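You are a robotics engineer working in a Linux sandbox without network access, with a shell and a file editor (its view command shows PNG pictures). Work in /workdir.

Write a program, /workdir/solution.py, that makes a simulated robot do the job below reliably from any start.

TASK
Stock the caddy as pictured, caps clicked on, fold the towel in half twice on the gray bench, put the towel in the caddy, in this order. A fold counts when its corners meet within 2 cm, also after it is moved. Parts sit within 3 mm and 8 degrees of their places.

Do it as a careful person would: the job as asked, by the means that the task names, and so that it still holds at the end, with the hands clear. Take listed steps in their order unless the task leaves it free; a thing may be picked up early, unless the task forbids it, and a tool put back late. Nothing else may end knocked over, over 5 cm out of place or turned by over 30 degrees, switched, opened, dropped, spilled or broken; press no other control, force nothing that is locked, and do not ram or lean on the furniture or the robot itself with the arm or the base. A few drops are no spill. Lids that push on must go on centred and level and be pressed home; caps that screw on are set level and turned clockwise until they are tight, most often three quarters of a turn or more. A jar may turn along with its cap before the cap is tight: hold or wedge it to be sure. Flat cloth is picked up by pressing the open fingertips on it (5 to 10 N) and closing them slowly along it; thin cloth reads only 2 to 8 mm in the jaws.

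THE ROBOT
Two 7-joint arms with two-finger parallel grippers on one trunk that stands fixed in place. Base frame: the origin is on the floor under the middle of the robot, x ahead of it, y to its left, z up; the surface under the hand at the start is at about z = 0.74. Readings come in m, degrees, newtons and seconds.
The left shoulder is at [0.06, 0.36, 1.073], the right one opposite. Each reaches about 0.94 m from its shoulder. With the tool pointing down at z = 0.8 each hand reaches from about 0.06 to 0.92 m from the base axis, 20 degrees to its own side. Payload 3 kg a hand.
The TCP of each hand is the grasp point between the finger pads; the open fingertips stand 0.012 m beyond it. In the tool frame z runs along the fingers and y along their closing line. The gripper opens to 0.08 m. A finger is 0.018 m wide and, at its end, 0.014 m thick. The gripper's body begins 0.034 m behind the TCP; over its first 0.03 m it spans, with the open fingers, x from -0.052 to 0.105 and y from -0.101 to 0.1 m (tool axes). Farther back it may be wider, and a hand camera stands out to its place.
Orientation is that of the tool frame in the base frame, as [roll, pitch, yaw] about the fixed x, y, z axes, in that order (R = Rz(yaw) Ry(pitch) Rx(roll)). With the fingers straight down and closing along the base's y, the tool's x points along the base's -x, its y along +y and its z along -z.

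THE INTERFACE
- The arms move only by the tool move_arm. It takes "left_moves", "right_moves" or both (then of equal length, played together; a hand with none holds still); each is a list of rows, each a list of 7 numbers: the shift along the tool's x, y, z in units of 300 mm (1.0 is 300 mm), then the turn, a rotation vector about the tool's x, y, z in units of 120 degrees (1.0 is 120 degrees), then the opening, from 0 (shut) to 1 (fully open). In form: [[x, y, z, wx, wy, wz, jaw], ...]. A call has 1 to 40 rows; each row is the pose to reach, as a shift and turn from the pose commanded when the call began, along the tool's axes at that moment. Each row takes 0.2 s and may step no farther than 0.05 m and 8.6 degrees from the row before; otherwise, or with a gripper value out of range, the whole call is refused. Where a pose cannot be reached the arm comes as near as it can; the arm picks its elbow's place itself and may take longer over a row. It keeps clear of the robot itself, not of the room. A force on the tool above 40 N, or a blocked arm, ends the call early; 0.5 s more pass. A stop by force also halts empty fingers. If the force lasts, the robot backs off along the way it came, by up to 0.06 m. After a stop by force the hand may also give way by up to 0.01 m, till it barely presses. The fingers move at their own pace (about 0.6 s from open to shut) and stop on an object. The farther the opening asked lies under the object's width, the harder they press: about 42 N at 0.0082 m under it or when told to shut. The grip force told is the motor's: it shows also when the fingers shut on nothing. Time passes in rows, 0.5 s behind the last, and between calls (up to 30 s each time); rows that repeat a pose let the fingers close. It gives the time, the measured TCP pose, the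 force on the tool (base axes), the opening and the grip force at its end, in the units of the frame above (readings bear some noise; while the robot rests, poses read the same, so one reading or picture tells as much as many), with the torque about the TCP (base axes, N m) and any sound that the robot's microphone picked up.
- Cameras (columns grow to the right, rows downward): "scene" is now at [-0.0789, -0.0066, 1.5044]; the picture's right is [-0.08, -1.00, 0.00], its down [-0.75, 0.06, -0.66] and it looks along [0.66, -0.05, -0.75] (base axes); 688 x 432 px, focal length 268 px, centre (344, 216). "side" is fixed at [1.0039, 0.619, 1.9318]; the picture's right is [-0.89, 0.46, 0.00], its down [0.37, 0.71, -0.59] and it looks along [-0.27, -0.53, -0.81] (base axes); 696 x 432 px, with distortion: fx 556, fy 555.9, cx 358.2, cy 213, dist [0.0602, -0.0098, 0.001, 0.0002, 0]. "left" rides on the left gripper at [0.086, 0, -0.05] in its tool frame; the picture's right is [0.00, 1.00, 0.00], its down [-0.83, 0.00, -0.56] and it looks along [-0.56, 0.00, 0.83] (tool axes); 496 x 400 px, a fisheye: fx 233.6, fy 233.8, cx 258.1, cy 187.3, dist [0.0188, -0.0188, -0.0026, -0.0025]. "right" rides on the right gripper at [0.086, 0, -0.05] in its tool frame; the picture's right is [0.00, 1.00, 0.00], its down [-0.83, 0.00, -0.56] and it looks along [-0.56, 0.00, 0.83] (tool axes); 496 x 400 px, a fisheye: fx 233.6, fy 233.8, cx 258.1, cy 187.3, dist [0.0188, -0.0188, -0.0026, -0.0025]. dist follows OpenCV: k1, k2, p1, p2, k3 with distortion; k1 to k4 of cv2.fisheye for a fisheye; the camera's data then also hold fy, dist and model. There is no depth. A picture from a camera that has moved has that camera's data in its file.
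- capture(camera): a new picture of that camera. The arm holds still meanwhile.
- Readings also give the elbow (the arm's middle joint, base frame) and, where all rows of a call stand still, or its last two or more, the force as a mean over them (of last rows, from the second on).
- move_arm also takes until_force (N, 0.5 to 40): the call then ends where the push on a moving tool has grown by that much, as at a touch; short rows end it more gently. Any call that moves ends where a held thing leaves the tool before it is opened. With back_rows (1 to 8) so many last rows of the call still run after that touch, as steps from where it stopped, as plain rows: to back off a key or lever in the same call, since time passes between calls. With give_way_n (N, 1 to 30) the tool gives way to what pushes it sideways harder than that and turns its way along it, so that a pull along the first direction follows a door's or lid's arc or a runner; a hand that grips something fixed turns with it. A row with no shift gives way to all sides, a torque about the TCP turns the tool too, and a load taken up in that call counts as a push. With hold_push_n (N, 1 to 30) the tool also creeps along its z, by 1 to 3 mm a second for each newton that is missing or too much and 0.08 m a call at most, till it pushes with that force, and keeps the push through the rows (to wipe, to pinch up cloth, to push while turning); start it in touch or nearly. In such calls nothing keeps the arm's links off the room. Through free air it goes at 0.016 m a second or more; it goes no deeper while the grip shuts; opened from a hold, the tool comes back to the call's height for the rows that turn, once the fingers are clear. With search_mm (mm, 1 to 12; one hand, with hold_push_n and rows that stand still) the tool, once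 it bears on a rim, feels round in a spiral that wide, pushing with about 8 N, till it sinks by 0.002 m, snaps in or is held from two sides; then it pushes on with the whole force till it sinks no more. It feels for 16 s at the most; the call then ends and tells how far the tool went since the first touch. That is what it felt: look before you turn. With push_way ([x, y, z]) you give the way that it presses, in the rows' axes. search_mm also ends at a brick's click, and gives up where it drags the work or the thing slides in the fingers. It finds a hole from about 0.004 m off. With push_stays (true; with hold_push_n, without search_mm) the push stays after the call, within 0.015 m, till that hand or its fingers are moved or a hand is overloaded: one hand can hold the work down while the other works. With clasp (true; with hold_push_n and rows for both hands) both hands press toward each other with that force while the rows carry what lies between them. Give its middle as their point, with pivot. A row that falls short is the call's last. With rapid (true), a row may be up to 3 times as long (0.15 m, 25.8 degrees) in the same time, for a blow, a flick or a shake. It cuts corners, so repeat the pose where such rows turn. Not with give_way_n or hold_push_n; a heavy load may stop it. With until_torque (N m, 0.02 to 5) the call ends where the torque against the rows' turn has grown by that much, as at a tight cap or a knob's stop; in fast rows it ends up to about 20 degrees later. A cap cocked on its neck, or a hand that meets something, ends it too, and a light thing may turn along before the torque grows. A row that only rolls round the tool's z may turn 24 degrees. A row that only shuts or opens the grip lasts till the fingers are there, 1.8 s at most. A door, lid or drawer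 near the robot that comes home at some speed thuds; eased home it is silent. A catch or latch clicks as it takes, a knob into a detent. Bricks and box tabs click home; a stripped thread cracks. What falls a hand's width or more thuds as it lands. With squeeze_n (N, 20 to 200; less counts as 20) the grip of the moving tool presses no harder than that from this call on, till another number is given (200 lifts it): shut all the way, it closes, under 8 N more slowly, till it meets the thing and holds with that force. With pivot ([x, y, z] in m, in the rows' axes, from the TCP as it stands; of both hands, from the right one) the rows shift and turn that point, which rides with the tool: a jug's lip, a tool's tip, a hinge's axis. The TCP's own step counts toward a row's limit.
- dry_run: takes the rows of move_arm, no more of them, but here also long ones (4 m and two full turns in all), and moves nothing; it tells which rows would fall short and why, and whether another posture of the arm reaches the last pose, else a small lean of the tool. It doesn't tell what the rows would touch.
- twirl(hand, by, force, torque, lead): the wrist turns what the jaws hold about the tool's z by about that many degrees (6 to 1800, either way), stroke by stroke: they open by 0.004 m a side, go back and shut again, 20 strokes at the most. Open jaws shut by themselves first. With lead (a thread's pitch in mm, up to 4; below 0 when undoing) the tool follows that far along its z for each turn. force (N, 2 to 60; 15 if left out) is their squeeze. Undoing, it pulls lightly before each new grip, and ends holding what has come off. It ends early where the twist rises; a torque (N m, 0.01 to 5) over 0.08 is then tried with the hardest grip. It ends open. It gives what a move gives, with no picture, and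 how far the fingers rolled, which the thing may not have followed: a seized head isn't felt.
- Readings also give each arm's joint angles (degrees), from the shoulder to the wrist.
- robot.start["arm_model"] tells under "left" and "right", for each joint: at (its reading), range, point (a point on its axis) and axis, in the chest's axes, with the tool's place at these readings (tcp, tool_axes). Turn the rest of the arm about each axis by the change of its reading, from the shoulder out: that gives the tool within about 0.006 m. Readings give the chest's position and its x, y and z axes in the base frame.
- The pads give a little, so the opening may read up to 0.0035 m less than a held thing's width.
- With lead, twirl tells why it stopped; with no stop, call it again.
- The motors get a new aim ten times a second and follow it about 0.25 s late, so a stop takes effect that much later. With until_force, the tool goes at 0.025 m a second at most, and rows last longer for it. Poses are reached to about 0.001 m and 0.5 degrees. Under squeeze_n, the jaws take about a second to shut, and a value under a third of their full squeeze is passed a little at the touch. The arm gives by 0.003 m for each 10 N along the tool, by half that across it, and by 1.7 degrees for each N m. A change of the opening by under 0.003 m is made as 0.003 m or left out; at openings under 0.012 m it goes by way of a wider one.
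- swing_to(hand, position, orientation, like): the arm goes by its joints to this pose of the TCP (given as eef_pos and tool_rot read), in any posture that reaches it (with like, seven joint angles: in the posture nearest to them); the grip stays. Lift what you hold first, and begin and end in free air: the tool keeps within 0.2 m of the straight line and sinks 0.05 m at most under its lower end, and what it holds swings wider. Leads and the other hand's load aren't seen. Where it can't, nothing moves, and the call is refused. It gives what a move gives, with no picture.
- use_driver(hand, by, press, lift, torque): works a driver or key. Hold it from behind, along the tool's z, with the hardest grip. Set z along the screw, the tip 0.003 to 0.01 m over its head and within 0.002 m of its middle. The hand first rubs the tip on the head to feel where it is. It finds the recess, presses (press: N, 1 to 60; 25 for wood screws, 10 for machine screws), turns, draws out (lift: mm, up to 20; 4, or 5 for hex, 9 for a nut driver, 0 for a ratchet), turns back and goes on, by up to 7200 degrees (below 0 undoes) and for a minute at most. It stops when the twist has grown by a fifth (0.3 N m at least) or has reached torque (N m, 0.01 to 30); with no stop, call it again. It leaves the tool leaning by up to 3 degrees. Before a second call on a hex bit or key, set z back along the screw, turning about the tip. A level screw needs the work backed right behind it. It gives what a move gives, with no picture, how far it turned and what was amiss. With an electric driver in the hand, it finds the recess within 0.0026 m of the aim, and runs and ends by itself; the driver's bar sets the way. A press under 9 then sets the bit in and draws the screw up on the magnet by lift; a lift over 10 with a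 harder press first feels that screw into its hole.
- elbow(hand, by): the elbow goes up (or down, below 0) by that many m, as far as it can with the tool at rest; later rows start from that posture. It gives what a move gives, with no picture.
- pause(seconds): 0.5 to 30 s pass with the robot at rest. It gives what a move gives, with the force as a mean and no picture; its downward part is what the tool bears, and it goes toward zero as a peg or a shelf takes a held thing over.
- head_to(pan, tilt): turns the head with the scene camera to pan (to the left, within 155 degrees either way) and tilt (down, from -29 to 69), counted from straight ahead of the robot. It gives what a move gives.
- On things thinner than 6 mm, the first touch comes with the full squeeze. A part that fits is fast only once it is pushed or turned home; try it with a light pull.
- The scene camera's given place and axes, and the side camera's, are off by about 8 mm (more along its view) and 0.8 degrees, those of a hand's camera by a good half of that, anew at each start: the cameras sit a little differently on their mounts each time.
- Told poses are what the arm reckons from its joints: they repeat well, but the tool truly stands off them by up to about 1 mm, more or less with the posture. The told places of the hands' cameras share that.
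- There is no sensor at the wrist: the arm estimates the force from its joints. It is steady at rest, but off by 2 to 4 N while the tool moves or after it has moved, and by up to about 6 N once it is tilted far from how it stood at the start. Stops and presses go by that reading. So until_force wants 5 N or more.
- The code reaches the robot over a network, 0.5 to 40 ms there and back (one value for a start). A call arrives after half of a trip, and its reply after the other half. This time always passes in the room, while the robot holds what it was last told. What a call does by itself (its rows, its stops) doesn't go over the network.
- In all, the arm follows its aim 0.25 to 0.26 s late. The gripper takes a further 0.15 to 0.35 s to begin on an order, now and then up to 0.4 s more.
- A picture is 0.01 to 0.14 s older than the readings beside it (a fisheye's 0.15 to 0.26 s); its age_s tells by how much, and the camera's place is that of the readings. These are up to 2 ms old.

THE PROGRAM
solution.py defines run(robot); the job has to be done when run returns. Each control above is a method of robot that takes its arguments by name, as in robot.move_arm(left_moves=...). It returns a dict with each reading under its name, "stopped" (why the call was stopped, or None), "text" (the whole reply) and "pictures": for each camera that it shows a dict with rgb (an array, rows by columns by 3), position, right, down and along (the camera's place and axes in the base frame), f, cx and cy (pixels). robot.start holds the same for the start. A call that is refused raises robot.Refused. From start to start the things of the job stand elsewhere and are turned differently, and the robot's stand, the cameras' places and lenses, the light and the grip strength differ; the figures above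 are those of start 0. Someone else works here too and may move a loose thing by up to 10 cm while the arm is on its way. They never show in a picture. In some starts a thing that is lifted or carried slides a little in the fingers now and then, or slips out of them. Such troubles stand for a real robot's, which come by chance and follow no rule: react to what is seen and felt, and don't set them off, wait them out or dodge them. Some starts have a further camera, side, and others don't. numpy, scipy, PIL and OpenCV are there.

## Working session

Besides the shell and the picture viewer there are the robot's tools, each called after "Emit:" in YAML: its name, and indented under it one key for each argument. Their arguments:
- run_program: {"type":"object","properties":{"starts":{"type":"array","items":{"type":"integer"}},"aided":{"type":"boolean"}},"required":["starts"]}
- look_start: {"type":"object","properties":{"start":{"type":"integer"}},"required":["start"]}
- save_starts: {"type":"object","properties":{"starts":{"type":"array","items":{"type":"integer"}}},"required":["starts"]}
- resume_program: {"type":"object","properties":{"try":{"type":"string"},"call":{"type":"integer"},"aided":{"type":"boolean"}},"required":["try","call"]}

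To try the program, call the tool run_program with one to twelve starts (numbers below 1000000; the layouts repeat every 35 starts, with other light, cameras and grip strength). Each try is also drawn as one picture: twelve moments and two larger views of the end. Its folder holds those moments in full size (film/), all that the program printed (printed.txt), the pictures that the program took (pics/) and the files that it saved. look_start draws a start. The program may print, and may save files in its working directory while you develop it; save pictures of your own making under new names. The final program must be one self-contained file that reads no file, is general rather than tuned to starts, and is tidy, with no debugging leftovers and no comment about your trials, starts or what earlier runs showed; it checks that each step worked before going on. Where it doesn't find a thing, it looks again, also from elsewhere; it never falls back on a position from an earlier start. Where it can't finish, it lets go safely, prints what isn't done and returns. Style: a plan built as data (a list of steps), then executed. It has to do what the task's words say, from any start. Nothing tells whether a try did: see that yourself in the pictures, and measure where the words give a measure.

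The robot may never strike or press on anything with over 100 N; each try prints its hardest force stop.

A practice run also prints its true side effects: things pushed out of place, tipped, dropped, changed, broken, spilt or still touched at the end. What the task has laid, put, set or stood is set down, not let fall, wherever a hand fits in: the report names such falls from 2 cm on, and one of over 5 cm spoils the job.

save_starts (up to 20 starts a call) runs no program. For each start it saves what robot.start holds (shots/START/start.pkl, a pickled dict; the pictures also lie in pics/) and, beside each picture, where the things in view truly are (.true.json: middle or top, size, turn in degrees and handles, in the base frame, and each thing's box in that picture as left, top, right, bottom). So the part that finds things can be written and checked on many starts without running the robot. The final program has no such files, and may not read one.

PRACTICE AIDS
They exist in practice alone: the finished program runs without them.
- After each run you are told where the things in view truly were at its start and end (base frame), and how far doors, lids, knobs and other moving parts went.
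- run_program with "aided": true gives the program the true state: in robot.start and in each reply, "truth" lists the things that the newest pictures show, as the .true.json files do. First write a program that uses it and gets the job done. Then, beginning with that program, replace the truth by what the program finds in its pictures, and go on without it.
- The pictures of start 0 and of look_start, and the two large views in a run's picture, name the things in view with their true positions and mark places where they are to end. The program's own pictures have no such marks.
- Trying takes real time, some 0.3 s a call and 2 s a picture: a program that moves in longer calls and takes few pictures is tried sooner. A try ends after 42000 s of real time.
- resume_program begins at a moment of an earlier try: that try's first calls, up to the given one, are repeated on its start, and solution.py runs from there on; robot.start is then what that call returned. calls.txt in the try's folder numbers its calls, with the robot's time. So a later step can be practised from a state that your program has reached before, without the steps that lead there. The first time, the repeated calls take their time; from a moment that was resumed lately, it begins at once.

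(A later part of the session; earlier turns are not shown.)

```bash
cd /workdir; wc -l src/*.py dev/spy.py; cat src/g_cloth.py
```

```text
  174 src/a_geom.py
  209 src/b_camera.py
  249 src/c_shapes.py
  110 src/d_motion.py
  255 src/e_scene.py
  414 src/f_stock.py
  258 src/g_cloth.py
  100 dev/spy.py
 1769 total


# ---------------------------------------------------------------- the towel

SHEET, STRIP, PACKET = (0.342, 0.342), (0.346, 0.166), (0.172, 0.168)
HOLD = 0.136
ONE_LAYER, TWO_LAYERS = 0.0012, 0.003


class Outline:
    """The towel from above; its corners are the near right, far right, far left and near left one along a way."""

    def __init__(self, rim, way):
        angle = cv2.minAreaRect(rim[:, :2].astype(np.float32))[2]
        along = heading(bearing(way) + wrap(angle - bearing(way), 90))
        diagonals = [a * along + b * right_of(along) for a, b in ((-1, 1), (1, 1), (1, -1), (-1, -1))]
        self.rim, self.along = rim, along
        self.corners = np.array([rim[np.argsort(rim @ diagonal)[-3:]].mean(0) for diagonal in diagonals])
        self.middle = self.corners.mean(0)

    def misfit(self, size):
        """How far the towel is from a rectangle of that length and width."""
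        sides = np.roll(self.corners, -1, 0) - self.corners
        beyond = np.max([(self.rim - corner) @ right_of(unit(side)) for corner, side in zip(self.corners, sides)], 0)
        return max(abs(norm(sides) - np.tile(size, 2)).max(), np.percentile(abs(beyond), 98))


def over(point, z, camera, lean=(0, 0, 0)):
    """Fingers down over a point, the camera toward one side, the wrist leaning by lean (degrees, as a vector)."""
    return pose(at_height(point, z), turn(np.cross(Z, lean), 1) @ down(bearing(-camera)))


def right_of(way):
    return np.cross(way, Z)


def by_hand(pairs):
    return {hand: [pair[hand] for pair in pairs] for hand in pairs[0]}


def on_spine(middle, z, along, lean=0):
    """Both hands on the line of the first fold, the left one ahead, their wrists leaning to its left."""
    return {hand: over(middle + SIDE[hand] * HOLD * along, z, SIDE[hand] * along, -lean * right_of(along)) for hand in HANDS}


def laying(middle, along, share):
    """The hands on their way as they draw the hanging towel out into a strip with that middle."""
    sunk = min(share / 0.81, 1)
    return on_spine(middle + (0.11 - 0.19 * share) * right_of(along), 0.925 - 0.15 * sunk, along, 35 - 20 * sunk)


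def across_strip(edge, z, along, lean=0, apart=0.0, left_higher=0.0):
    """Both hands across the strip from a point of its open edge, their wrists leaning along it."""
    out = right_of(along)
    return {"right": over(edge - (0.024 - apart) * out, z, out, lean * along),
            "left": over(edge - (0.121 + apart) * out - 0.0075 * along, z + left_higher, -out, lean * along - 18 * out)}


class Folder(Stocker):
    """Folds the towel and lays it in the caddy."""

    def __init__(self, robot):
        super().__init__(robot)
        self.cloth = None

    def see_towel(self, height):
        """Takes the towel's outline from two sides, at about that height over the bench."""
        near, way = (self.scene.middle, X) if self.cloth is None else (self.cloth.middle, self.cloth.along)
        for yaws in (45, 135), (0, 90, 170):
            views = [self.unhidden(self.look_at("right", at_height(near, BENCH), yaw, 22, 0.3)) for yaw in yaws]
            rim = np.vstack([view.on_plane(view.outline("orange")[0], BENCH + height) for view in views])
            if len(rim) > 200:
                self.cloth = Outline(rim, way)
                if norm((self.cloth.middle - near)[:2]) < 0.05:
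                    return self.cloth
                near = self.cloth.middle
        raise Trouble("the towel is not in sight")

    def expect(self, middle, along):
        self.cloth.middle, self.cloth.along = middle, along

    def run(self, pairs, step):
        stopped = self.body.move(by_hand(pairs), step=step)
        if stopped:
            raise Trouble(stopped)

    def touch_down(self, hand):
        tool = self.body.tcp(hand)
        if not self.body.move({hand: shifted(tool, (BENCH + 0.002 - tool[2, 3]) * Z)}, step=0.002, until_force=5):
            raise Trouble(f"the {hand} hand does not feel the towel")

    def pinch(self, hands, force, drift=np.zeros(3)):
        """Shuts the fingers slowly along the cloth; with a drift, one finger stays put and the other comes that way."""
        body = self.body
        opening = body.jaw[hands[0]]
        jaws = [*np.linspace(opening, 0.012, 12)[1:], 0, 0, 0, 0]
        ways = [drift * (opening - max(jaw, 0.003)) / 2 for jaw in [opening] + jaws[:-1]]
        paths = {hand: [shifted(body.tcp(hand), way) for way in ways] for hand in hands}
        if body.play(paths, jaws, hold_push_n=force, squeeze_n=200):
            body.move({hand: pose(at_height(path[-1][:3, 3], body.tcp(hand)[2, 3]), path[-1][:3, :3])
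                       for hand, path in paths.items()}, jaw=0, rows=4, hold_push_n=force)

    def check_pinch(self, hands, least):
        if min(self.body.width(hand) for hand in hands) < least:
            raise Trouble("the towel is not in the grip")

    def press(self, point, camera, force, jaw, rows):
        """Presses the right fingertips on the towel."""
        self.make_way("right")
        self.go({"right": over(point, BENCH + 0.045, camera)}, jaw)
        self.touch_down("right")
        self.body.move({"right": self.body.tcp("right")}, rows=rows, hold_push_n=force)

    def slide_towel(self, goal, angle):
        """Slides the folded towel's middle to the goal under the open fingertips, and turns it by the angle."""
        body, scene, start = self.body, self.scene, self.cloth.middle
        yaws = np.arange(-90, 271, 10)
        tools = np.array([[pose(at_height(start + (goal - start) * s, BENCH + 0.018), down(yaw + angle * s))
                           for s in np.linspace(0, 1, 5)] for yaw in yaws])
        room, q = scene.room("right", tools.reshape(-1, 4, 4))
        whole = abs(np.diff(q[:, 6].reshape(-1, 5))).max(1) < 2
        gap = gap_to(hand_parts(0, OPEN)[3:], tools.reshape(-1, 4, 4), scene.obstacles()).reshape(-1, 5).min(1)
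        yaw = yaws[np.argmax(np.minimum(room.reshape(-1, 5).min(1), 1500 * gap) * whole)]
        self.press(start, -heading(yaw), 5.5, OPEN, 3)
        body.move({"right": pose(at_height(goal, body.tcp("right")[2, 3]), down(yaw + angle / 2) @ turn(Z, -angle / 2))},
                  rows=max(10, abs(angle) / 5), step=0.01, hold_push_n=5.5)
        body.shift(["right"], 0.07 * Z, step=0.015)
        self.expect(goal, turn(Z, angle) @ self.cloth.along)

    def strip_place(self):
        """Where the strip is best laid, and along which way, for both folds to be in reach and clear of everything."""
        scene = self.scene
        options = [(scene.middle + (x, y, 0), heading(angle)) for angle in range(0, 46, 5)
                   for x in np.arange(-0.07, 0.001, 0.01) for y in np.arange(-0.02, 0.081, 0.02)]
        points = scene.obstacles()
        feet, tall = spatial.cKDTree(points[:, :2]), points[points[:, 2] > BOARD_TOP + 0.002]
        pairs, costs = [], []
        for middle, along in options:
            out = right_of(along)
            edge = middle + 0.083 * out
            pairs += [laying(middle, along, 0), laying(middle, along, 1.15), across_strip(edge + 0.152 * along, 0.754, along, 3)]
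            pairs += [across_strip(edge - back * along, 0.764, along) for back in (0.12, 0.2)]
            swept = np.array([middle + a * along + b * out for a in (-0.175, 0.175) for b in (-0.085, 0.085, 0.125)])
            overhang = scene.middle[0] - 0.21 - swept[:2, 0]
            costs.append(ramp(feet.query(swept[:, :2])[0].min(), 0.035, 0.01) + 5 * (scene.ground(swept).max() > BENCH + 0.005)
                         + ramp(overhang[0], 0, 0.04) + 5 * ramp(overhang[1], -0.02, 0) + abs(bearing(along) - 15) / 60)
        for hand, tools in by_hand(pairs).items():
            room = scene.room(hand, np.array(tools))[0].reshape(len(options), -1).min(1)
            gap = gap_to(hand_parts(0, 0.06), np.array(tools), tall).reshape(len(options), -1).min(1)
            costs = costs + ramp(room, 15, 0) + np.maximum(-room, 0) / 5 + 10 * ramp(gap, 0.03, 0) ** 2
        return options[np.argmin(costs)]

    def fold_once(self):
        """Lifts the towel by its middle line, so that it hangs in half, and draws it out into a strip."""
        body = self.body
        sheet = self.see_towel(0.002)
        if sheet.misfit(STRIP) < 0.025:
            return
        if sheet.misfit(SHEET) > 0.03:
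            raise Trouble("the towel does not lie flat")
        start, spine = sheet.middle, level(sheet.corners[2:].sum(0) - sheet.corners[:2].sum(0))
        middle, along = self.strip_place()
        self.go(on_spine(start, BENCH + 0.06, spine), 0.045)
        self.run([on_spine(start, BENCH + 0.022, spine)], 0.02)
        for hand in HANDS:
            self.touch_down(hand)
        self.pinch(HANDS, 6)
        self.check_pinch(HANDS, ONE_LAYER)
        self.run([on_spine(start, 0.935, spine)], 0.02)
        self.check_pinch(HANDS, ONE_LAYER)
        first = middle + 0.11 * right_of(along)
        self.expect(middle, along)
        self.run([on_spine(start + (first - start) * s, 0.935 - 0.01 * s, turn(Z, s * bearing(along) - s * bearing(spine)) @ spine, 35 * s)
                  for s in np.linspace(0, 1, 9)[1:]], 0.02)
        self.run([laying(middle, along, s) for s in np.linspace(0, 1, 13)[1:]], 0.025)
        body.play(by_hand([laying(middle, along, s) for s in np.linspace(1, 1.16, 7)[1:]]), np.linspace(0, OPEN, 7)[1:])
        self.run([on_spine(middle - 0.12 * right_of(along), 0.855, along)], 0.02)
        if self.see_towel(0.004).misfit(STRIP) > 0.025:
            raise Trouble("the towel is not folded in half")

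    def fold_again(self):
        """Pinches up the strip's far end with both hands and lays it on the near end."""
        body, strip = self.body, self.cloth
        near, far = strip.corners[:2]
        along = level(far - near)
        out = right_of(along)
        self.go(across_strip(far - 0.05 * along, 0.9, along, 3, apart=0.05), 0.058)
        self.run([across_strip(far - 0.0195 * along, z, along, 3, apart) for z, apart in ((0.84, 0.015), (0.77, 0))], 0.03)
        for hand in HANDS:
            self.touch_down(hand)
        self.pinch(HANDS, 10, -along)
        self.check_pinch(HANDS, TWO_LAYERS)
        start, low = far - 0.047 * along, body.tcp("right")[2, 3]
        end = near + TUNE["short"] * along + TUNE["lat"] * out
        rise = 0.35 * norm(end - start)
        self.run([across_strip(start + (end - start) * (1 - np.cos(np.pi * s)) / 2,
                               low + (0.772 - low) * s + rise * np.sin(np.pi * s), along, -10 * s)
                  for s in np.linspace(0, 1, 17)[1:]], 0.02)
        self.note_('held')
        opening = [across_strip(end - 0.025 * s * along, 0.772, along, 10 * s - 10) for s in np.linspace(0, 1, 7)]
        sweep = [across_strip(end - (0.025 + 0.05 * s) * along, 0.772 - 0.008 * min(2 * s, 1), along, left_higher=0.01 * min(2 * s, 1))
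                 for s in np.linspace(0, 1, 8)[1:]]
        sweep += [across_strip(end - 0.075 * along, z, along) for z in (0.79, 0.82, 0.86)]
        body.play(by_hand(opening + sweep), [*np.linspace(0, 0.05, 7)[1:]] + [0.05] * 11)
        self.run([across_strip(end - 0.05 * along, 0.92, along, apart=0.05)], 0.04)
        self.expect(near + 0.085 * (along - out), along)
        self.note_('open')
        self.tidy(near, along)
        if self.see_towel(0.007).misfit(PACKET) > 0.025:
            raise Trouble("the towel is not folded in four")

    def tidy(self, near, along):
        out = right_of(along)
        self.press(near + 0.0225 * along - 0.016 * out, out, 20, 0, 10)
        self.body.shift(["right"], 0.06 * Z, step=0.02)
        self.note_('flap')

    def stow_towel(self):
        """Draws the folded towel by its closed corner over the caddy's rim and squares it in the bay."""
        body, scene = self.body, self.scene
        self.find_caddy()
        bay, ahead = apply(scene.caddy.place, BAY), level(scene.caddy.place[:3, 0])
        inward = right_of(ahead)
        closed = self.cloth.corners[2] - self.cloth.middle
        self.slide_towel(bay - 0.26 * inward, -((bearing(closed) - bearing(inward) + 60) % 360 - 60))
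        rim = self.see_towel(0.006).rim
        self.note_('slid')
        depth = (rim - bay) @ inward
        chord = (rim[abs(depth - depth.max() + 0.02) < 0.004] - bay) @ ahead
        line = bay + ahead * (chord.min() + chord.max()) / 2
        grip = line + (np.sort(depth)[-3] - 0.008) * inward
        self.go({"right": over(grip, BENCH + 0.045, inward)}, OPEN)
        self.touch_down("right")
        self.pinch(["right"], 5)
        self.check_pinch(["right"], ONE_LAYER)
        self.note_('grip')
        last = bay + 0.08 * inward + 0.04 * ahead
        path = [(grip + 0.015 * inward, 0.795, 0), (line - 0.03 * inward, 0.795, 10),
                (0.4 * (line - 0.03 * inward) + 0.6 * last, 0.795, 20), (last, 0.772, 20)]
        self.run([{"right": over(point, z, turn(Z, yaw) @ inward, 15 * turn(Z, yaw) @ inward)} for point, z, yaw in path], 0.012)
        self.note_('in')
        body.move({"right": body.tcp("right")}, jaw=0.06, rows=4)
        body.move({"right": over(last, 0.86, turn(Z, 20) @ inward)}, step=0.015)
        self.expect(bay, turn(Z, 20) @ self.cloth.along)
        packet = self.see_towel(0.014)
        self.note_('rel')
        self.slide_towel(bay, wrap(bearing(ahead) - bearing(packet.along) - 15, 90) + 15)
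        packet = self.see_towel(0.012)
        self.note_('END')
        inside = abs(apply(inverse(scene.caddy.place), packet.corners) - BAY)[:, :2] < BAY_SIZE / 2
        if packet.misfit(PACKET) > 0.025 or not inside.all():
            raise Trouble("the towel does not lie folded in the bay")

    def note_(self, tag):
        pass


TUNE = {"short": 0.0505, "lat": 0.004}
```

```bash
cd /workdir; cat src/a_geom.py src/d_motion.py src/e_scene.py
```

```text
"""Stock the caddy, fold the towel in half twice on the bench and lay it in the caddy."""
import copy
import dataclasses
import itertools

import cv2
import numpy as np
from scipy import ndimage, optimize, spatial
from scipy.spatial.transform import Rotation

X, Y, Z = np.eye(3)
HANDS = ("left", "right")
SIDE = {"left": 1, "right": -1}
BENCH = 0.74
OPEN = 0.08


# ---------------------------------------------------------------- geometry

def ramp(value, zero, one):
    return np.clip((value - zero) / (one - zero), 0, 1)


def unit(v):
    v = np.asarray(v, float)
    return v / np.linalg.norm(v, axis=-1, keepdims=True)


def norm(v):
    return np.linalg.norm(v, axis=-1)


def level(v):
    """The horizontal unit vector along v."""
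    return unit([v[0], v[1], 0.0])


def at_height(p, z):
    return np.array([p[0], p[1], z])


def turn(axis, degrees):
    return Rotation.from_rotvec(np.asarray(axis, float) * degrees, degrees=True).as_matrix()


def heading(degrees):
    return np.array([np.cos(np.radians(degrees)), np.sin(np.radians(degrees)), 0.0])


def bearing(v):
    return np.degrees(np.arctan2(v[1], v[0]))


def wrap(degrees, period=360.0):
    return (degrees + period / 2) % period - period / 2


def pose(p, rot):
    t = np.eye(4)
    t[:3, :3], t[:3, 3] = rot, p
    return t


def spun(axis, degrees):
    return pose((0, 0, 0), turn(axis, degrees))


def tilt_of(t):
    return np.degrees(np.arccos(np.clip(t[..., 2, 2], -1, 1)))


def shifted(t, by):
    return pose(t[:3, 3] + by, t[:3, :3])


def inverse(t):
    return pose(-t[:3, :3].T @ t[:3, 3], t[:3, :3].T)


def apply(t, points):
    return np.asarray(points) @ t[:3, :3].T + t[:3, 3]


def down(yaw=0.0, tilt=0.0):
    """Fingers down. At yaw 0 they close along y, the camera on the robot's side; tilt raises the camera."""
    return turn(Z, yaw) @ np.diag([-1.0, 1.0, -1.0]) @ turn(Y, tilt)


def angle_between(a, b):
    return np.degrees(Rotation.from_matrix(a[:3, :3].T @ b[:3, :3]).magnitude())


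def blend(a, b, s):
    spin = Rotation.from_matrix(a[:3, :3].T @ b[:3, :3]).as_rotvec()
    return pose(a[:3, 3] + (b[:3, 3] - a[:3, 3]) * s, a[:3, :3] @ Rotation.from_rotvec(spin * s).as_matrix())


class Arm:
    """Kinematics of one arm, for many postures at once; angles in radians."""

    def __init__(self, start, hand):
        model = start["arm_model"][hand]
        chest = pose(start["chest position"], np.array(start["chest axes"]).T)
        self.hand = hand
        self.zero = np.radians(model["at"])
        self.low, self.high = np.radians(model["range"]).T
        self.points = apply(chest, model["point"])
        self.axes = unit(np.array(model["axis"]) @ chest[:3, :3].T)
        self.tool = chest @ pose(model["tcp"], np.array(model["tool_axes"]).T)
        self.cross = np.array([np.cross(np.eye(3), a) for a in self.axes])
        self.base = self.points[0]

    def forward(self, q):
        """Tool rotations and places, and each joint's axis and point."""
        d = q - self.zero
        rot, pos = np.tile(np.eye(3), (len(q), 1, 1)), np.zeros((len(q), 3))
        axes, points = [], []
        for i, k in enumerate(self.cross):
            axes.append(rot @ self.axes[i])
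            points.append(rot @ self.points[i] + pos)
            step = np.eye(3) + np.sin(d[:, i, None, None]) * k + (1 - np.cos(d[:, i, None, None])) * (k @ k)
            rot = rot @ step
            pos = points[-1] - rot @ self.points[i]
        return rot @ self.tool[:3, :3], rot @ self.tool[:3, 3] + pos, np.stack(axes, 1), np.stack(points, 1)

    def cramped(self, targets):
        """From 0 to 1: how near the shoulder the wrist has to be, so that the elbow swings inward."""
        return ramp(norm(targets[:, :3, 3] - 0.2 * targets[:, :3, 2] - self.base), 0.37, 0.32)

    def seed(self, targets):
        """Elbow-up postures that face the targets, with the last joint turned to suit."""
        wrist = targets[:, :3, 3] - 0.2 * targets[:, :3, 2] - self.base
        inward = -SIDE[self.hand]
        swing = np.outer(self.cramped(targets), [-55 * inward, -70, 75 * inward, 55, 65 * inward, 0, 0])
        q = np.radians([0.0, 25, 0, 110, 0, 45, 0] + swing)
        q[:, 0] += np.arctan2(wrist[:, 1], wrist[:, 0]) * self.axes[0, 2]
        rot, _, axes, _ = self.forward(q)
        want, have, spin = targets[:, :3, 0], rot[:, :, 0], axes[:, 6]
        roll = np.arctan2(np.sum(np.cross(have, want) * spin, 1), np.sum(have * want, 1))
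        middle = (self.low[6] + self.high[6]) / 2
        q[:, 6] = wrap(roll - middle, 2 * np.pi) + middle
        return q

    def solve(self, targets, q=None, rounds=30):
        """Elbow-up postures for the targets, and the room (degrees) each leaves to the joints' ends."""
        targets = np.asarray(targets).reshape(-1, 4, 4)
        q = self.seed(targets) if q is None else np.array(np.broadcast_to(q, (len(targets), 7)))
        cramped = self.cramped(targets)
        for i in range(rounds + 1):
            rot, pos, axes, points = self.forward(q)
            spin = Rotation.from_matrix(targets[:, :3, :3] @ rot.transpose(0, 2, 1)).as_rotvec()
            error = np.hstack([targets[:, :3, 3] - pos, 0.3 * spin])
            if i == rounds:
                break
            jac = np.concatenate([np.cross(axes, pos[:, None] - points), 0.3 * axes], 2).transpose(0, 2, 1)
            jt = jac.transpose(0, 2, 1)
            inv = jt @ np.linalg.inv(jac @ jt + 2e-4 * np.eye(6))
            wish = np.zeros_like(q)
            if i < rounds - 6:
                wish[:, 2] = -0.5 * q[:, 2] * (1 - cramped)
                wish[:, 4] = (-1.3 * SIDE[self.hand] - q[:, 4]) * cramped
            step = wish + (inv @ (error - (jac @ wish[..., None])[..., 0])[..., None])[..., 0]
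            q = q + step * np.minimum(1, 0.4 / (np.abs(step).max(1, keepdims=True) + 1e-9))
        room = np.minimum(q - self.low, self.high - q)
        room[:, 3] = np.minimum(2 * room[:, 3], q[:, 3] - np.radians(30))
        return q, np.where(norm(error) < 0.001, np.degrees(room.min(1)), -1000 * norm(error))

    def drawn_in(self, tool):
        """The pose, brought as far toward the shoulder as it takes not to stretch the arm."""
        if norm(tool[:3, 3] - 0.2 * tool[:3, 2] - self.base) < 0.68:
            return tool
        tools = np.array([shifted(tool, level(self.base - tool[:3, 3]) * by) for by in np.arange(0, 0.2, 0.01)])
        q, room = self.solve(tools, rounds=15)
        return tools[np.argmax((q[:, 3] > np.radians(38)) & (room > -1))]


# ---------------------------------------------------------------- motion

class Trouble(Exception):
    """A step cannot go on as planned."""


class Body:
    """Both arms, driven by poses in the base frame and openings in metres."""

    def __init__(self, robot):
        self.robot = robot
        self.reply = robot.start
        self.arms = {h: Arm(robot.start, h) for h in HANDS}
        self.jaw = {h: min(self.width(h), OPEN) for h in HANDS}
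        self.mount = {h: np.zeros(6) for h in HANDS}
        self.heard = set()

    def tcp(self, hand):
        rot = Rotation.from_euler("xyz", self.reply[hand + "_tool_rot"], degrees=True)
        return pose(self.reply[hand + "_eef_pos"], rot.as_matrix())

    def joints(self, hand):
        return np.radians(self.reply[hand + "_joint angles"])

    def width(self, hand):
        return self.reply[hand + "_gripper_width"]

    def force(self, hand):
        return np.array(self.reply[hand + "_force"])

    def play(self, paths, jaws, **options):
        """Runs one row for each pose; tells why it was stopped, if it was."""
        for first in range(0, len(jaws), 40):
            part, moves = slice(first, first + 40), {}
            for hand, path in paths.items():
                steps = inverse(self.tcp(hand)) @ np.array(path[part])
                spins = Rotation.from_matrix(steps[:, :3, :3]).as_rotvec(degrees=True)
                grip = [self.jaw[hand] if j is None else j for j in jaws[part]]
                moves[hand + "_moves"] = np.column_stack([steps[:, :3, 3] / 0.3, spins / 120,
                                                          np.clip(grip, 0, OPEN) / OPEN]).tolist()
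                self.jaw[hand] = grip[-1]
            self.reply = self.robot.move_arm(**moves, **options)
            self.heard |= {sound for sound in ("snap",) if sound in self.reply.get("heard", "")}
            if self.reply["stopped"]:
                break
        return self.reply["stopped"]

    def move(self, goals, jaw=None, step=0.04, rows=1, **options):
        """Takes each hand through its pose or poses, the hands in step."""
        legs = {h: [self.tcp(h), *np.reshape(g, (-1, 4, 4))] for h, g in goals.items()}
        paths = {h: [] for h in goals}
        for ends in zip(*(zip(leg, leg[1:]) for leg in legs.values())):
            count = max(max(norm(b[:3, 3] - a[:3, 3]) / step, (a[2, 3] - b[2, 3]) / 0.022, angle_between(a, b) / 7.5, rows)
                        for a, b in ends)
            for hand, (a, b) in zip(goals, ends):
                paths[hand] += [blend(a, b, s) for s in np.linspace(0, 1, int(np.ceil(count)) + 1)[1:]]
        return self.play(paths, [jaw] * len(paths[hand]), **options)

    def shift(self, hands, by, **options):
        return self.move({h: shifted(self.tcp(h), by) for h in hands}, **options)

    def route(self, hand, goal, height):
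        """Up to the height, across and down, turning the way that the joints would."""
        arm, start, now = self.arms[hand], self.tcp(hand), self.joints(hand)
        a, b = (at_height(t[:3, 3], max(t[2, 3], height)) for t in (start, goal))
        shares = np.linspace(0, 1, 4)
        rots = arm.forward(now + shares[:, None] * (arm.solve(goal)[0] - now))[0]
        rots[0], rots[-1] = start[:3, :3], goal[:3, :3]
        return [arm.drawn_in(pose(a + (b - a) * s, rot)) for s, rot in zip(shares, rots)] + [goal]

    def travel(self, goals, height=0.0, jaw=None):
        """A move through free air that has to arrive."""
        stopped = self.move({h: self.route(h, g, height) for h, g in goals.items()}, jaw)
        if stopped:
            raise Trouble(stopped)
        for hand, goal in goals.items():
            if not self.is_at(hand, goal):
                self.unwind(hand, goal)

    def is_at(self, hand, goal):
        return norm(self.tcp(hand)[:3, 3] - goal[:3, 3]) < 0.008 and angle_between(self.tcp(hand), goal) < 3

    def rise(self, hand, height):
        tool = self.tcp(hand)
        if tool[2, 3] < height:
            self.move({hand: self.arms[hand].drawn_in(shifted(tool, Z * (height - tool[2, 3])))}, step=0.025)

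    def unwind(self, hand, goal):
        """Reaches the goal from above by a swing into an elbow-up posture."""
        self.rise(hand, 0.97)
        high = self.arms[hand].drawn_in(shifted(goal, Z * max(0.97 - goal[2, 3], 0)))
        try:
            self.reply = self.robot.swing_to(
                hand=hand, position=high[:3, 3].tolist(), like=np.degrees(self.arms[hand].solve(high)[0][0]).tolist(),
                orientation=Rotation.from_matrix(goal[:3, :3]).as_euler("xyz", degrees=True).tolist())
        except self.robot.Refused as refusal:
            raise Trouble(f"the {hand} hand cannot get there: {refusal}") from None
        if self.move({hand: goal}) or not self.is_at(hand, goal):
            raise Trouble(f"the {hand} hand fell short")

    def rest(self):
        self.reply = self.robot.pause(seconds=0.5)

    def look(self, hand):
        """A picture of the hand's camera, taken once the arm has come to rest."""
        self.rest()
        picture = self.robot.capture(camera=hand)["pictures"][hand]
        return View(picture, hand, self.tcp(hand), self.width(hand)).corrected(self.mount[hand])


# ---------------------------------------------------------------- what stands on the bench, and how to take it

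@dataclasses.dataclass(eq=False)
class Thing:
    """place is in the base frame; seat, in the caddy's, is set once it is stocked; doubt is that of its turn, in degrees."""
    name: str
    kind: Kind
    colour: str
    place: np.ndarray = None
    seat: np.ndarray = None
    doubt: float = 0.0

    def cloud(self):
        return apply(self.place, self.kind.shape.cloud)

    def covers(self, points):
        return np.all(abs(apply(inverse(self.place), points)[..., :2]) < self.kind.shape.cloud.max(0)[:2], -1)


@dataclasses.dataclass
class Carry:
    """A hand comes to reach, holds the thing at grasp (both in the thing's frame) and sets it down at goal."""
    thing: Thing
    hand: str
    grasp: np.ndarray
    reach: np.ndarray
    width: float
    opening: float
    goal: np.ndarray


def hand_parts(inner, opening):
    """Boxes that bound the hand, endless toward the wrist: x from, x to, |y| from, |y| to, z of the front."""
    a, b = inner / 2, opening / 2
    return np.array([(-0.009, 0.009, a, b + 0.0145, 0.012), (-0.0105, 0.0105, a, b + 0.021, -0.008),
                     (-0.0105, 0.0105, a, b + 0.027, -0.018), (-0.032, 0.032, 0, 0.102, -0.034),
                     (0, 0.106, 0, 0.018, -0.034), (-0.052, 0.05, 0, 0.05, -0.052)], np.float32)


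def corners_of(parts, tools):
    local = np.array([(x, s * y, z) for *xs, y0, y1, z in parts for x in xs for y in (y0, y1) for s in (-1, 1)])
    return local @ tools[..., :3, :3].swapaxes(-1, -2) + tools[..., None, :3, 3]


def gap_to(parts, tools, points):
    """For each tool pose, the least distance from the hand's parts to the points."""
    local = (points.astype(np.float32) - tools[:, None, :3, 3].astype(np.float32)) @ tools[:, :3, :3].astype(np.float32)
    x, y, z = local[..., 0], abs(local[..., 1]), local[..., 2]
    squares = [(x - np.clip(x, x0, x1)) ** 2 + (y - np.clip(y, y0, y1)) ** 2 + np.maximum(z - front, 0) ** 2
               for x0, x1, y0, y1, front in parts]
    return np.sqrt(np.min(squares, (0, 2), initial=1.0))


def backed(tool, by):
    return shifted(tool, -by * tool[:3, 2])


def grasps_of(kind, widths, spots, rolls=(0,)):
    """Grips across the thing's axis: the tool in its frame as it holds and as it takes, width, spin, pitch and cost.

    widths gives the width at each spin about the axis; each spot is (height, set back, set aside, cost)."""
    grasps = []
    for pitch, (height, back, aside, cost) in itertools.product(range(-180, 180, 5), spots):
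        for spin, width in widths.items():
            tool = pose(height * Z, down(spin, pitch)) @ pose((aside, 0, -back), UPRIGHT)
            if gap_to(hand_parts(0, 0)[3:], tool[None], kind.shape.cloud[::3])[0] > 0.0025:
                grasps += [(tool, tool @ spun(X, roll), width, spin, pitch, cost + (roll != 0)) for roll in rolls]
    return [np.array(column) for column in zip(*grasps)]


ROUND = range(0, 360, 15)
GRASPS = {
    BOTTLE: grasps_of(BOTTLE, dict.fromkeys(ROUND, 0.036), [(0.004, 0, 0, 0), (0.0125, 0, 0, 0.1), (0.0165, 0, 0, 0.4)] + [
        (height, back, 0, 1 + 60 * back) for height in (0.01, -0.004, -0.018, -0.03) for back in (0.002, 0.006, 0.0095)]),
    BLOCK: grasps_of(BLOCK, {0: 0.0246, 90: 0.0396, 180: 0.0246, 270: 0.0396},
                     [(0.012, 0.002, 0, 0), (0.012, 0.007, 0, 0.1), (0.02, 0.003, 0, 0.3), (0.02, 0.007, 0, 0.5)] +
                     [(height, 0.01, 0, 1) for height in (-0.018, 0, 0.018)], (0, -10, 10)),
    CAP: grasps_of(CAP, dict.fromkeys(ROUND, 0.026), [(0, back, 0, 30 * back) for back in (0.002, 0.0045, 0.007)] + [
        (0, back, aside, 1 + 50 * back) for back in (0.005, 0.009, 0.0125) for aside in (-0.005, 0, 0.005)], (0, -10, 10))}
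GAZE = np.array([-0.44, 0.0, 0.9])


class Scene:
    """The things as last seen, and the room that they leave to a hand."""

    def __init__(self, arms):
        self.arms = arms
        self.towel, self.caddy = Thing("towel", TOWEL, "orange"), Thing("caddy", CADDY, "white")
        self.board, self.tub = Thing("board", BOARD, "wood"), Thing("tub", TUB, "blue")
        self.goods = [Thing("polish bottle", BOTTLE, "yellow"), Thing("cleaner bottle", BOTTLE, "green"),
                      Thing("first cap", CAP, "black"), Thing("second cap", CAP, "black"),
                      Thing("red block", BLOCK, "red"), Thing("blue block", BLOCK, "blue")]
        self.middle = None

    def named(self, name):
        return next(thing for thing in self.goods if thing.name == name)

    def nearer_hand(self, point):
        """The right hand wherever it has room to look round a point, else the left."""
        return "right" if norm((point - self.arms["right"].base)[:2]) < 0.66 else "left"

    def move_caddy(self, place):
        self.caddy.place = place
        for thing in self.goods:
            if thing.seat is not None:
                thing.place = place @ thing.seat

    def ground(self, points):
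        """The height of what a thing would rest on under each point."""
        height = np.full(np.shape(points)[:-1], BENCH)
        for thing in (self.towel, self.board, self.tub, self.caddy):
            if thing.place is not None:
                height = np.where(thing.covers(points), thing.cloud()[:, 2].max(), height)
        if self.caddy.place is not None:
            in_bay = np.all(abs(apply(inverse(self.caddy.place), points) - BAY)[..., :2] < BAY_SIZE / 2, -1)
            height = np.where(in_bay, self.caddy.place[2, 3] + BAY[2], height)
        return height

    def settled(self, kind, place):
        """The place, set flat on its ground where it nearly is so; a round thing that does not stand gets a level y."""
        rot, tilt, snap = place[:3, :3], tilt_of(place), 18 if kind is BOTTLE else 12
        if kind is not BLOCK and snap < tilt < 180 - snap:
            rot = turn(Z, bearing(rot[:, 2])) @ turn(Y, tilt)
        axis = np.argmax(abs(rot[2]))
        up = rot[:, axis] * np.sign(rot[2, axis])
        if up[2] > np.cos(np.radians(snap if kind is CAP or tilt < snap else 5)):
            rot = Rotation.from_rotvec(np.cross(up, Z) / np.sinc(np.arccos(min(up[2], 1)) / np.pi)).as_matrix() @ rot
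            height = self.ground(place[:3, 3]) + kind.lift(rot)
            if abs(height - place[2, 3]) < 0.004:
                return pose(at_height(place[:3, 3], height), rot)
        return pose(place[:3, 3], rot)

    def obstacles(self, but=()):
        clouds = [t.cloud() for t in (*self.goods, self.tub) if t.place is not None and t not in but]
        clouds += [apply(t.place, t.kind.shape.middles) for t in (self.board, self.caddy) if t.place is not None]
        return np.vstack(clouds + [np.zeros((1, 3))])

    def leaflet_gap(self, points):
        """How far the points keep from the wedge of room behind the towel where the leaflet stands."""
        x, y, z = np.moveaxis(points - self.middle, -1, 0)
        return np.max([0.225 + 0.35 * z - x, abs(y) - 0.35, z - 0.28], 0)

    def room(self, hand, tools):
        """Degrees left to the joints' ends; below 0 where the arm would meet the bench or the leaflet."""
        arm = self.arms[hand]
        q, room = arm.solve(tools)
        wrist = arm.forward(q)[3][:, 4]
        gaps = [wrist[:, 2] - BENCH - 0.1, self.leaflet_gap(wrist) - 0.1,
                self.leaflet_gap(tools[:, :3, 3] - 0.2 * tools[:, :3, 2]) - 0.06,
                self.leaflet_gap(corners_of(hand_parts(0, OPEN), tools)).min(1)]
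        return np.where(np.min(gaps, 0) > 0, room, np.minimum(room, -1)), q

    def cost_of(self, hand, tools, width, but):
        """What speaks against each pose of a hand with its fingers just open around a thing, and its free room."""
        parts = hand_parts(width, width + 0.008)
        corners = corners_of(parts, tools)
        fine = np.flatnonzero((corners[..., 2] - self.ground(corners)).min(1) > 0.002)
        cost, gap = np.full(len(tools), np.inf), np.zeros(len(tools))
        if len(fine):
            room, q = self.room(hand, tools[fine])
            for by in -0.1 * tools[fine, :3, 2], 0.08 * Z:
                away = tools[fine]
                away[:, :3, 3] += by
                room = np.minimum(room, self.arms[hand].solve(away, q, 8)[1] + 3)
            points = self.obstacles(but)
            points = points[spatial.cKDTree(tools[fine, :3, 3]).query(points)[0] < 0.17]
            gap[fine] = gap_to(parts, tools[fine], points)
            roll = abs(np.degrees(q[:, 6] - (self.arms[hand].low[6] + self.arms[hand].high[6]) / 2))
            lean = 180 - tilt_of(tools[fine])
            cost[fine] = np.where((room > 5) & (gap[fine] > 0.002) & (lean < 76), (lean / 40) ** 2 + lean / 100 + roll / 400
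                                  + 2 * ramp(room, 15, 5) + 2 * ramp(gap[fine], 0.012, 0.002) ** 2, np.inf)
        return cost, gap

    def plan(self, thing, hands, goals, pitches=180, awkward=False):
        """The best way to carry the thing to one of the places that goals(spin) lists; None if there is none."""
        grasps, reaches, widths, spins, pitch, extra = GRASPS[thing.kind]
        places = [thing.place] + [thing.place @ spun(X, 180)] * (thing.kind is BLOCK)
        picks = []
        for hand, place, width in itertools.product(hands, places, np.unique(widths)):
            tools = place @ reaches
            each = np.flatnonzero((widths == width) & (abs(pitch) <= pitches) & ((extra >= 1) == awkward)
                                  & (tilt_of(tools) > (145 if awkward else 120)) & (abs(tools[:, 2, 1]) < 0.3))
            cost, gap = self.cost_of(hand, tools[each], width, [thing])
            cost += extra[each] + 3 * abs(tools[each, 2, 1])
            picks += [(c, hand, place, k, g) for c, k, g in zip(cost, each, gap) if np.isfinite(c)]
        best, least, known = None, np.inf, {}
        for cost, hand, place, k, gap in sorted(picks, key=lambda pick: pick[0]):
            if cost >= least:
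                break
            options = np.array(goals(spins[k]))
            tools = options @ grasps[k]
            key = hand, widths[k], np.round(tools[0] + 1e-6, 4).tobytes()
            if key not in known:
                known[key] = self.cost_of(hand, tools, widths[k], [thing])[0]
            total = cost + known[key] + abs(wrap(tilt_of(options), 90)) / 8
            if total.min() < least:
                least, best = total.min(), (place, Carry(
                    thing, hand, grasps[k], reaches[k], widths[k], widths[k] + np.clip(gap + 0.005, 0.008, 0.022),
                    options[total.argmin()]))
        if best is None:
            return None
        thing.place = best[0]
        return best[1]

    def headroom(self, path, held=None):
        """The height at which a hand, with what it holds, clears everything along the path."""
        path = np.array([blend(a, b, s) for a, b in zip(path, path[1:]) for s in np.linspace(0, 1, 5)])
        points = self.obstacles([held.thing] if held else [])
        lean = np.sin(np.radians(tilt_of(path))).max()
        near = spatial.cKDTree(path[:, :2, 3]).query(points[:, :2])[0] < 0.14 + 0.15 * lean
        lowest = corners_of(hand_parts(0, OPEN), path)[..., 2].min(1)
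        if held:
            lowest = np.minimum(lowest, [apply(t, held.thing.kind.shape.cloud)[:, 2].min() for t in path @ inverse(held.grasp)])
        return points[near, 2].max(initial=BENCH + 0.02) + 0.02 + (path[:, 2, 3] - lowest).max()

    def free_spots(self, thing, ready):
        """Level spots with room about them: a few on hard ground, and one on the towel, which creeps under a load.

        A thing that is ready for its seat needs little room, but the right hand has to reach it."""
        spots = self.middle + np.mgrid[-0.12:0.15:0.02, -0.12:0.51:0.02, 0:1].reshape(3, -1).T
        heights = self.ground(spots[:, None] + np.insert(circle(0.064, 12), 2, 0, 1))
        spots[:, 2] = heights[:, 0]
        others = self.obstacles([thing])
        free = spatial.cKDTree(others[others[:, 2] > BOARD_TOP + 0.002, :2]).query(spots[:, :2])[0]
        stretch = {hand: abs(norm((spots - arm.base)[:, :2]) - 0.56) for hand, arm in self.arms.items()}
        near, far = np.sort(list(stretch.values()), 0)
        even, soft = np.ptp(heights, 1) == 0, self.towel.covers(spots)
        costs = np.where(even, 3 * np.maximum(0.13 - free, 0) + np.maximum(far if ready else near, 0.08), np.inf)
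        fit = (free > 0.065) & (stretch["right"] < 0.2) if ready else (free > 0.115) & (near < 0.13)
        hard = []
        for i in np.argsort(costs):
            if even[i] and fit[i] and not soft[i] and all(norm(spots[i] - spot) > 0.07 for spot in hard):
                hard.append(spots[i])
        return hard[:3], [spots[np.argmin(costs + 10 * ~soft + far)]]

    def stage(self, thing, spots, leans):
        """Places on the spots with the thing leaning so about the fingers' closing line."""
        def goals(spin):
            rots = [turn(Y, lean) @ turn(Z, -spin) for lean in leans]
            return [pose(spot + Z * thing.kind.lift(rot), turned_rot)
                    for spot in spots for rot in rots for turned_rot in turned(rot, 0, 360, 20)]
        return goals

    def viewpoint(self, hand, target, yaw, tilt, distance):
        """The pose in reach that comes nearest to showing the target from that side and distance."""
        changes = np.array(list(itertools.product(range(-180, 180, 20), (0, 15, -12), (0, 0.05, 0.1, 0.2))))
        inward = level(self.arms[hand].base - target)
        rots = [down(yaw + turn_by, tilt + tilt_by) for turn_by, tilt_by, _ in changes]
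        tools = np.array([pose(target - rot @ (GAZE * distance + CAMERA) + inward * back, rot)
                          for rot, back in zip(rots, changes[:, 2])])
        tools[:, 2, 3] = np.maximum(tools[:, 2, 3], 0.875)
        room = self.room(hand, tools)[0]
        return tools[np.argmin(abs(changes) @ (1 / 30, 1 / 15, 15) + 2 * ramp(room, 15, 3) + np.maximum(3 - room, 0) * 10)]
```

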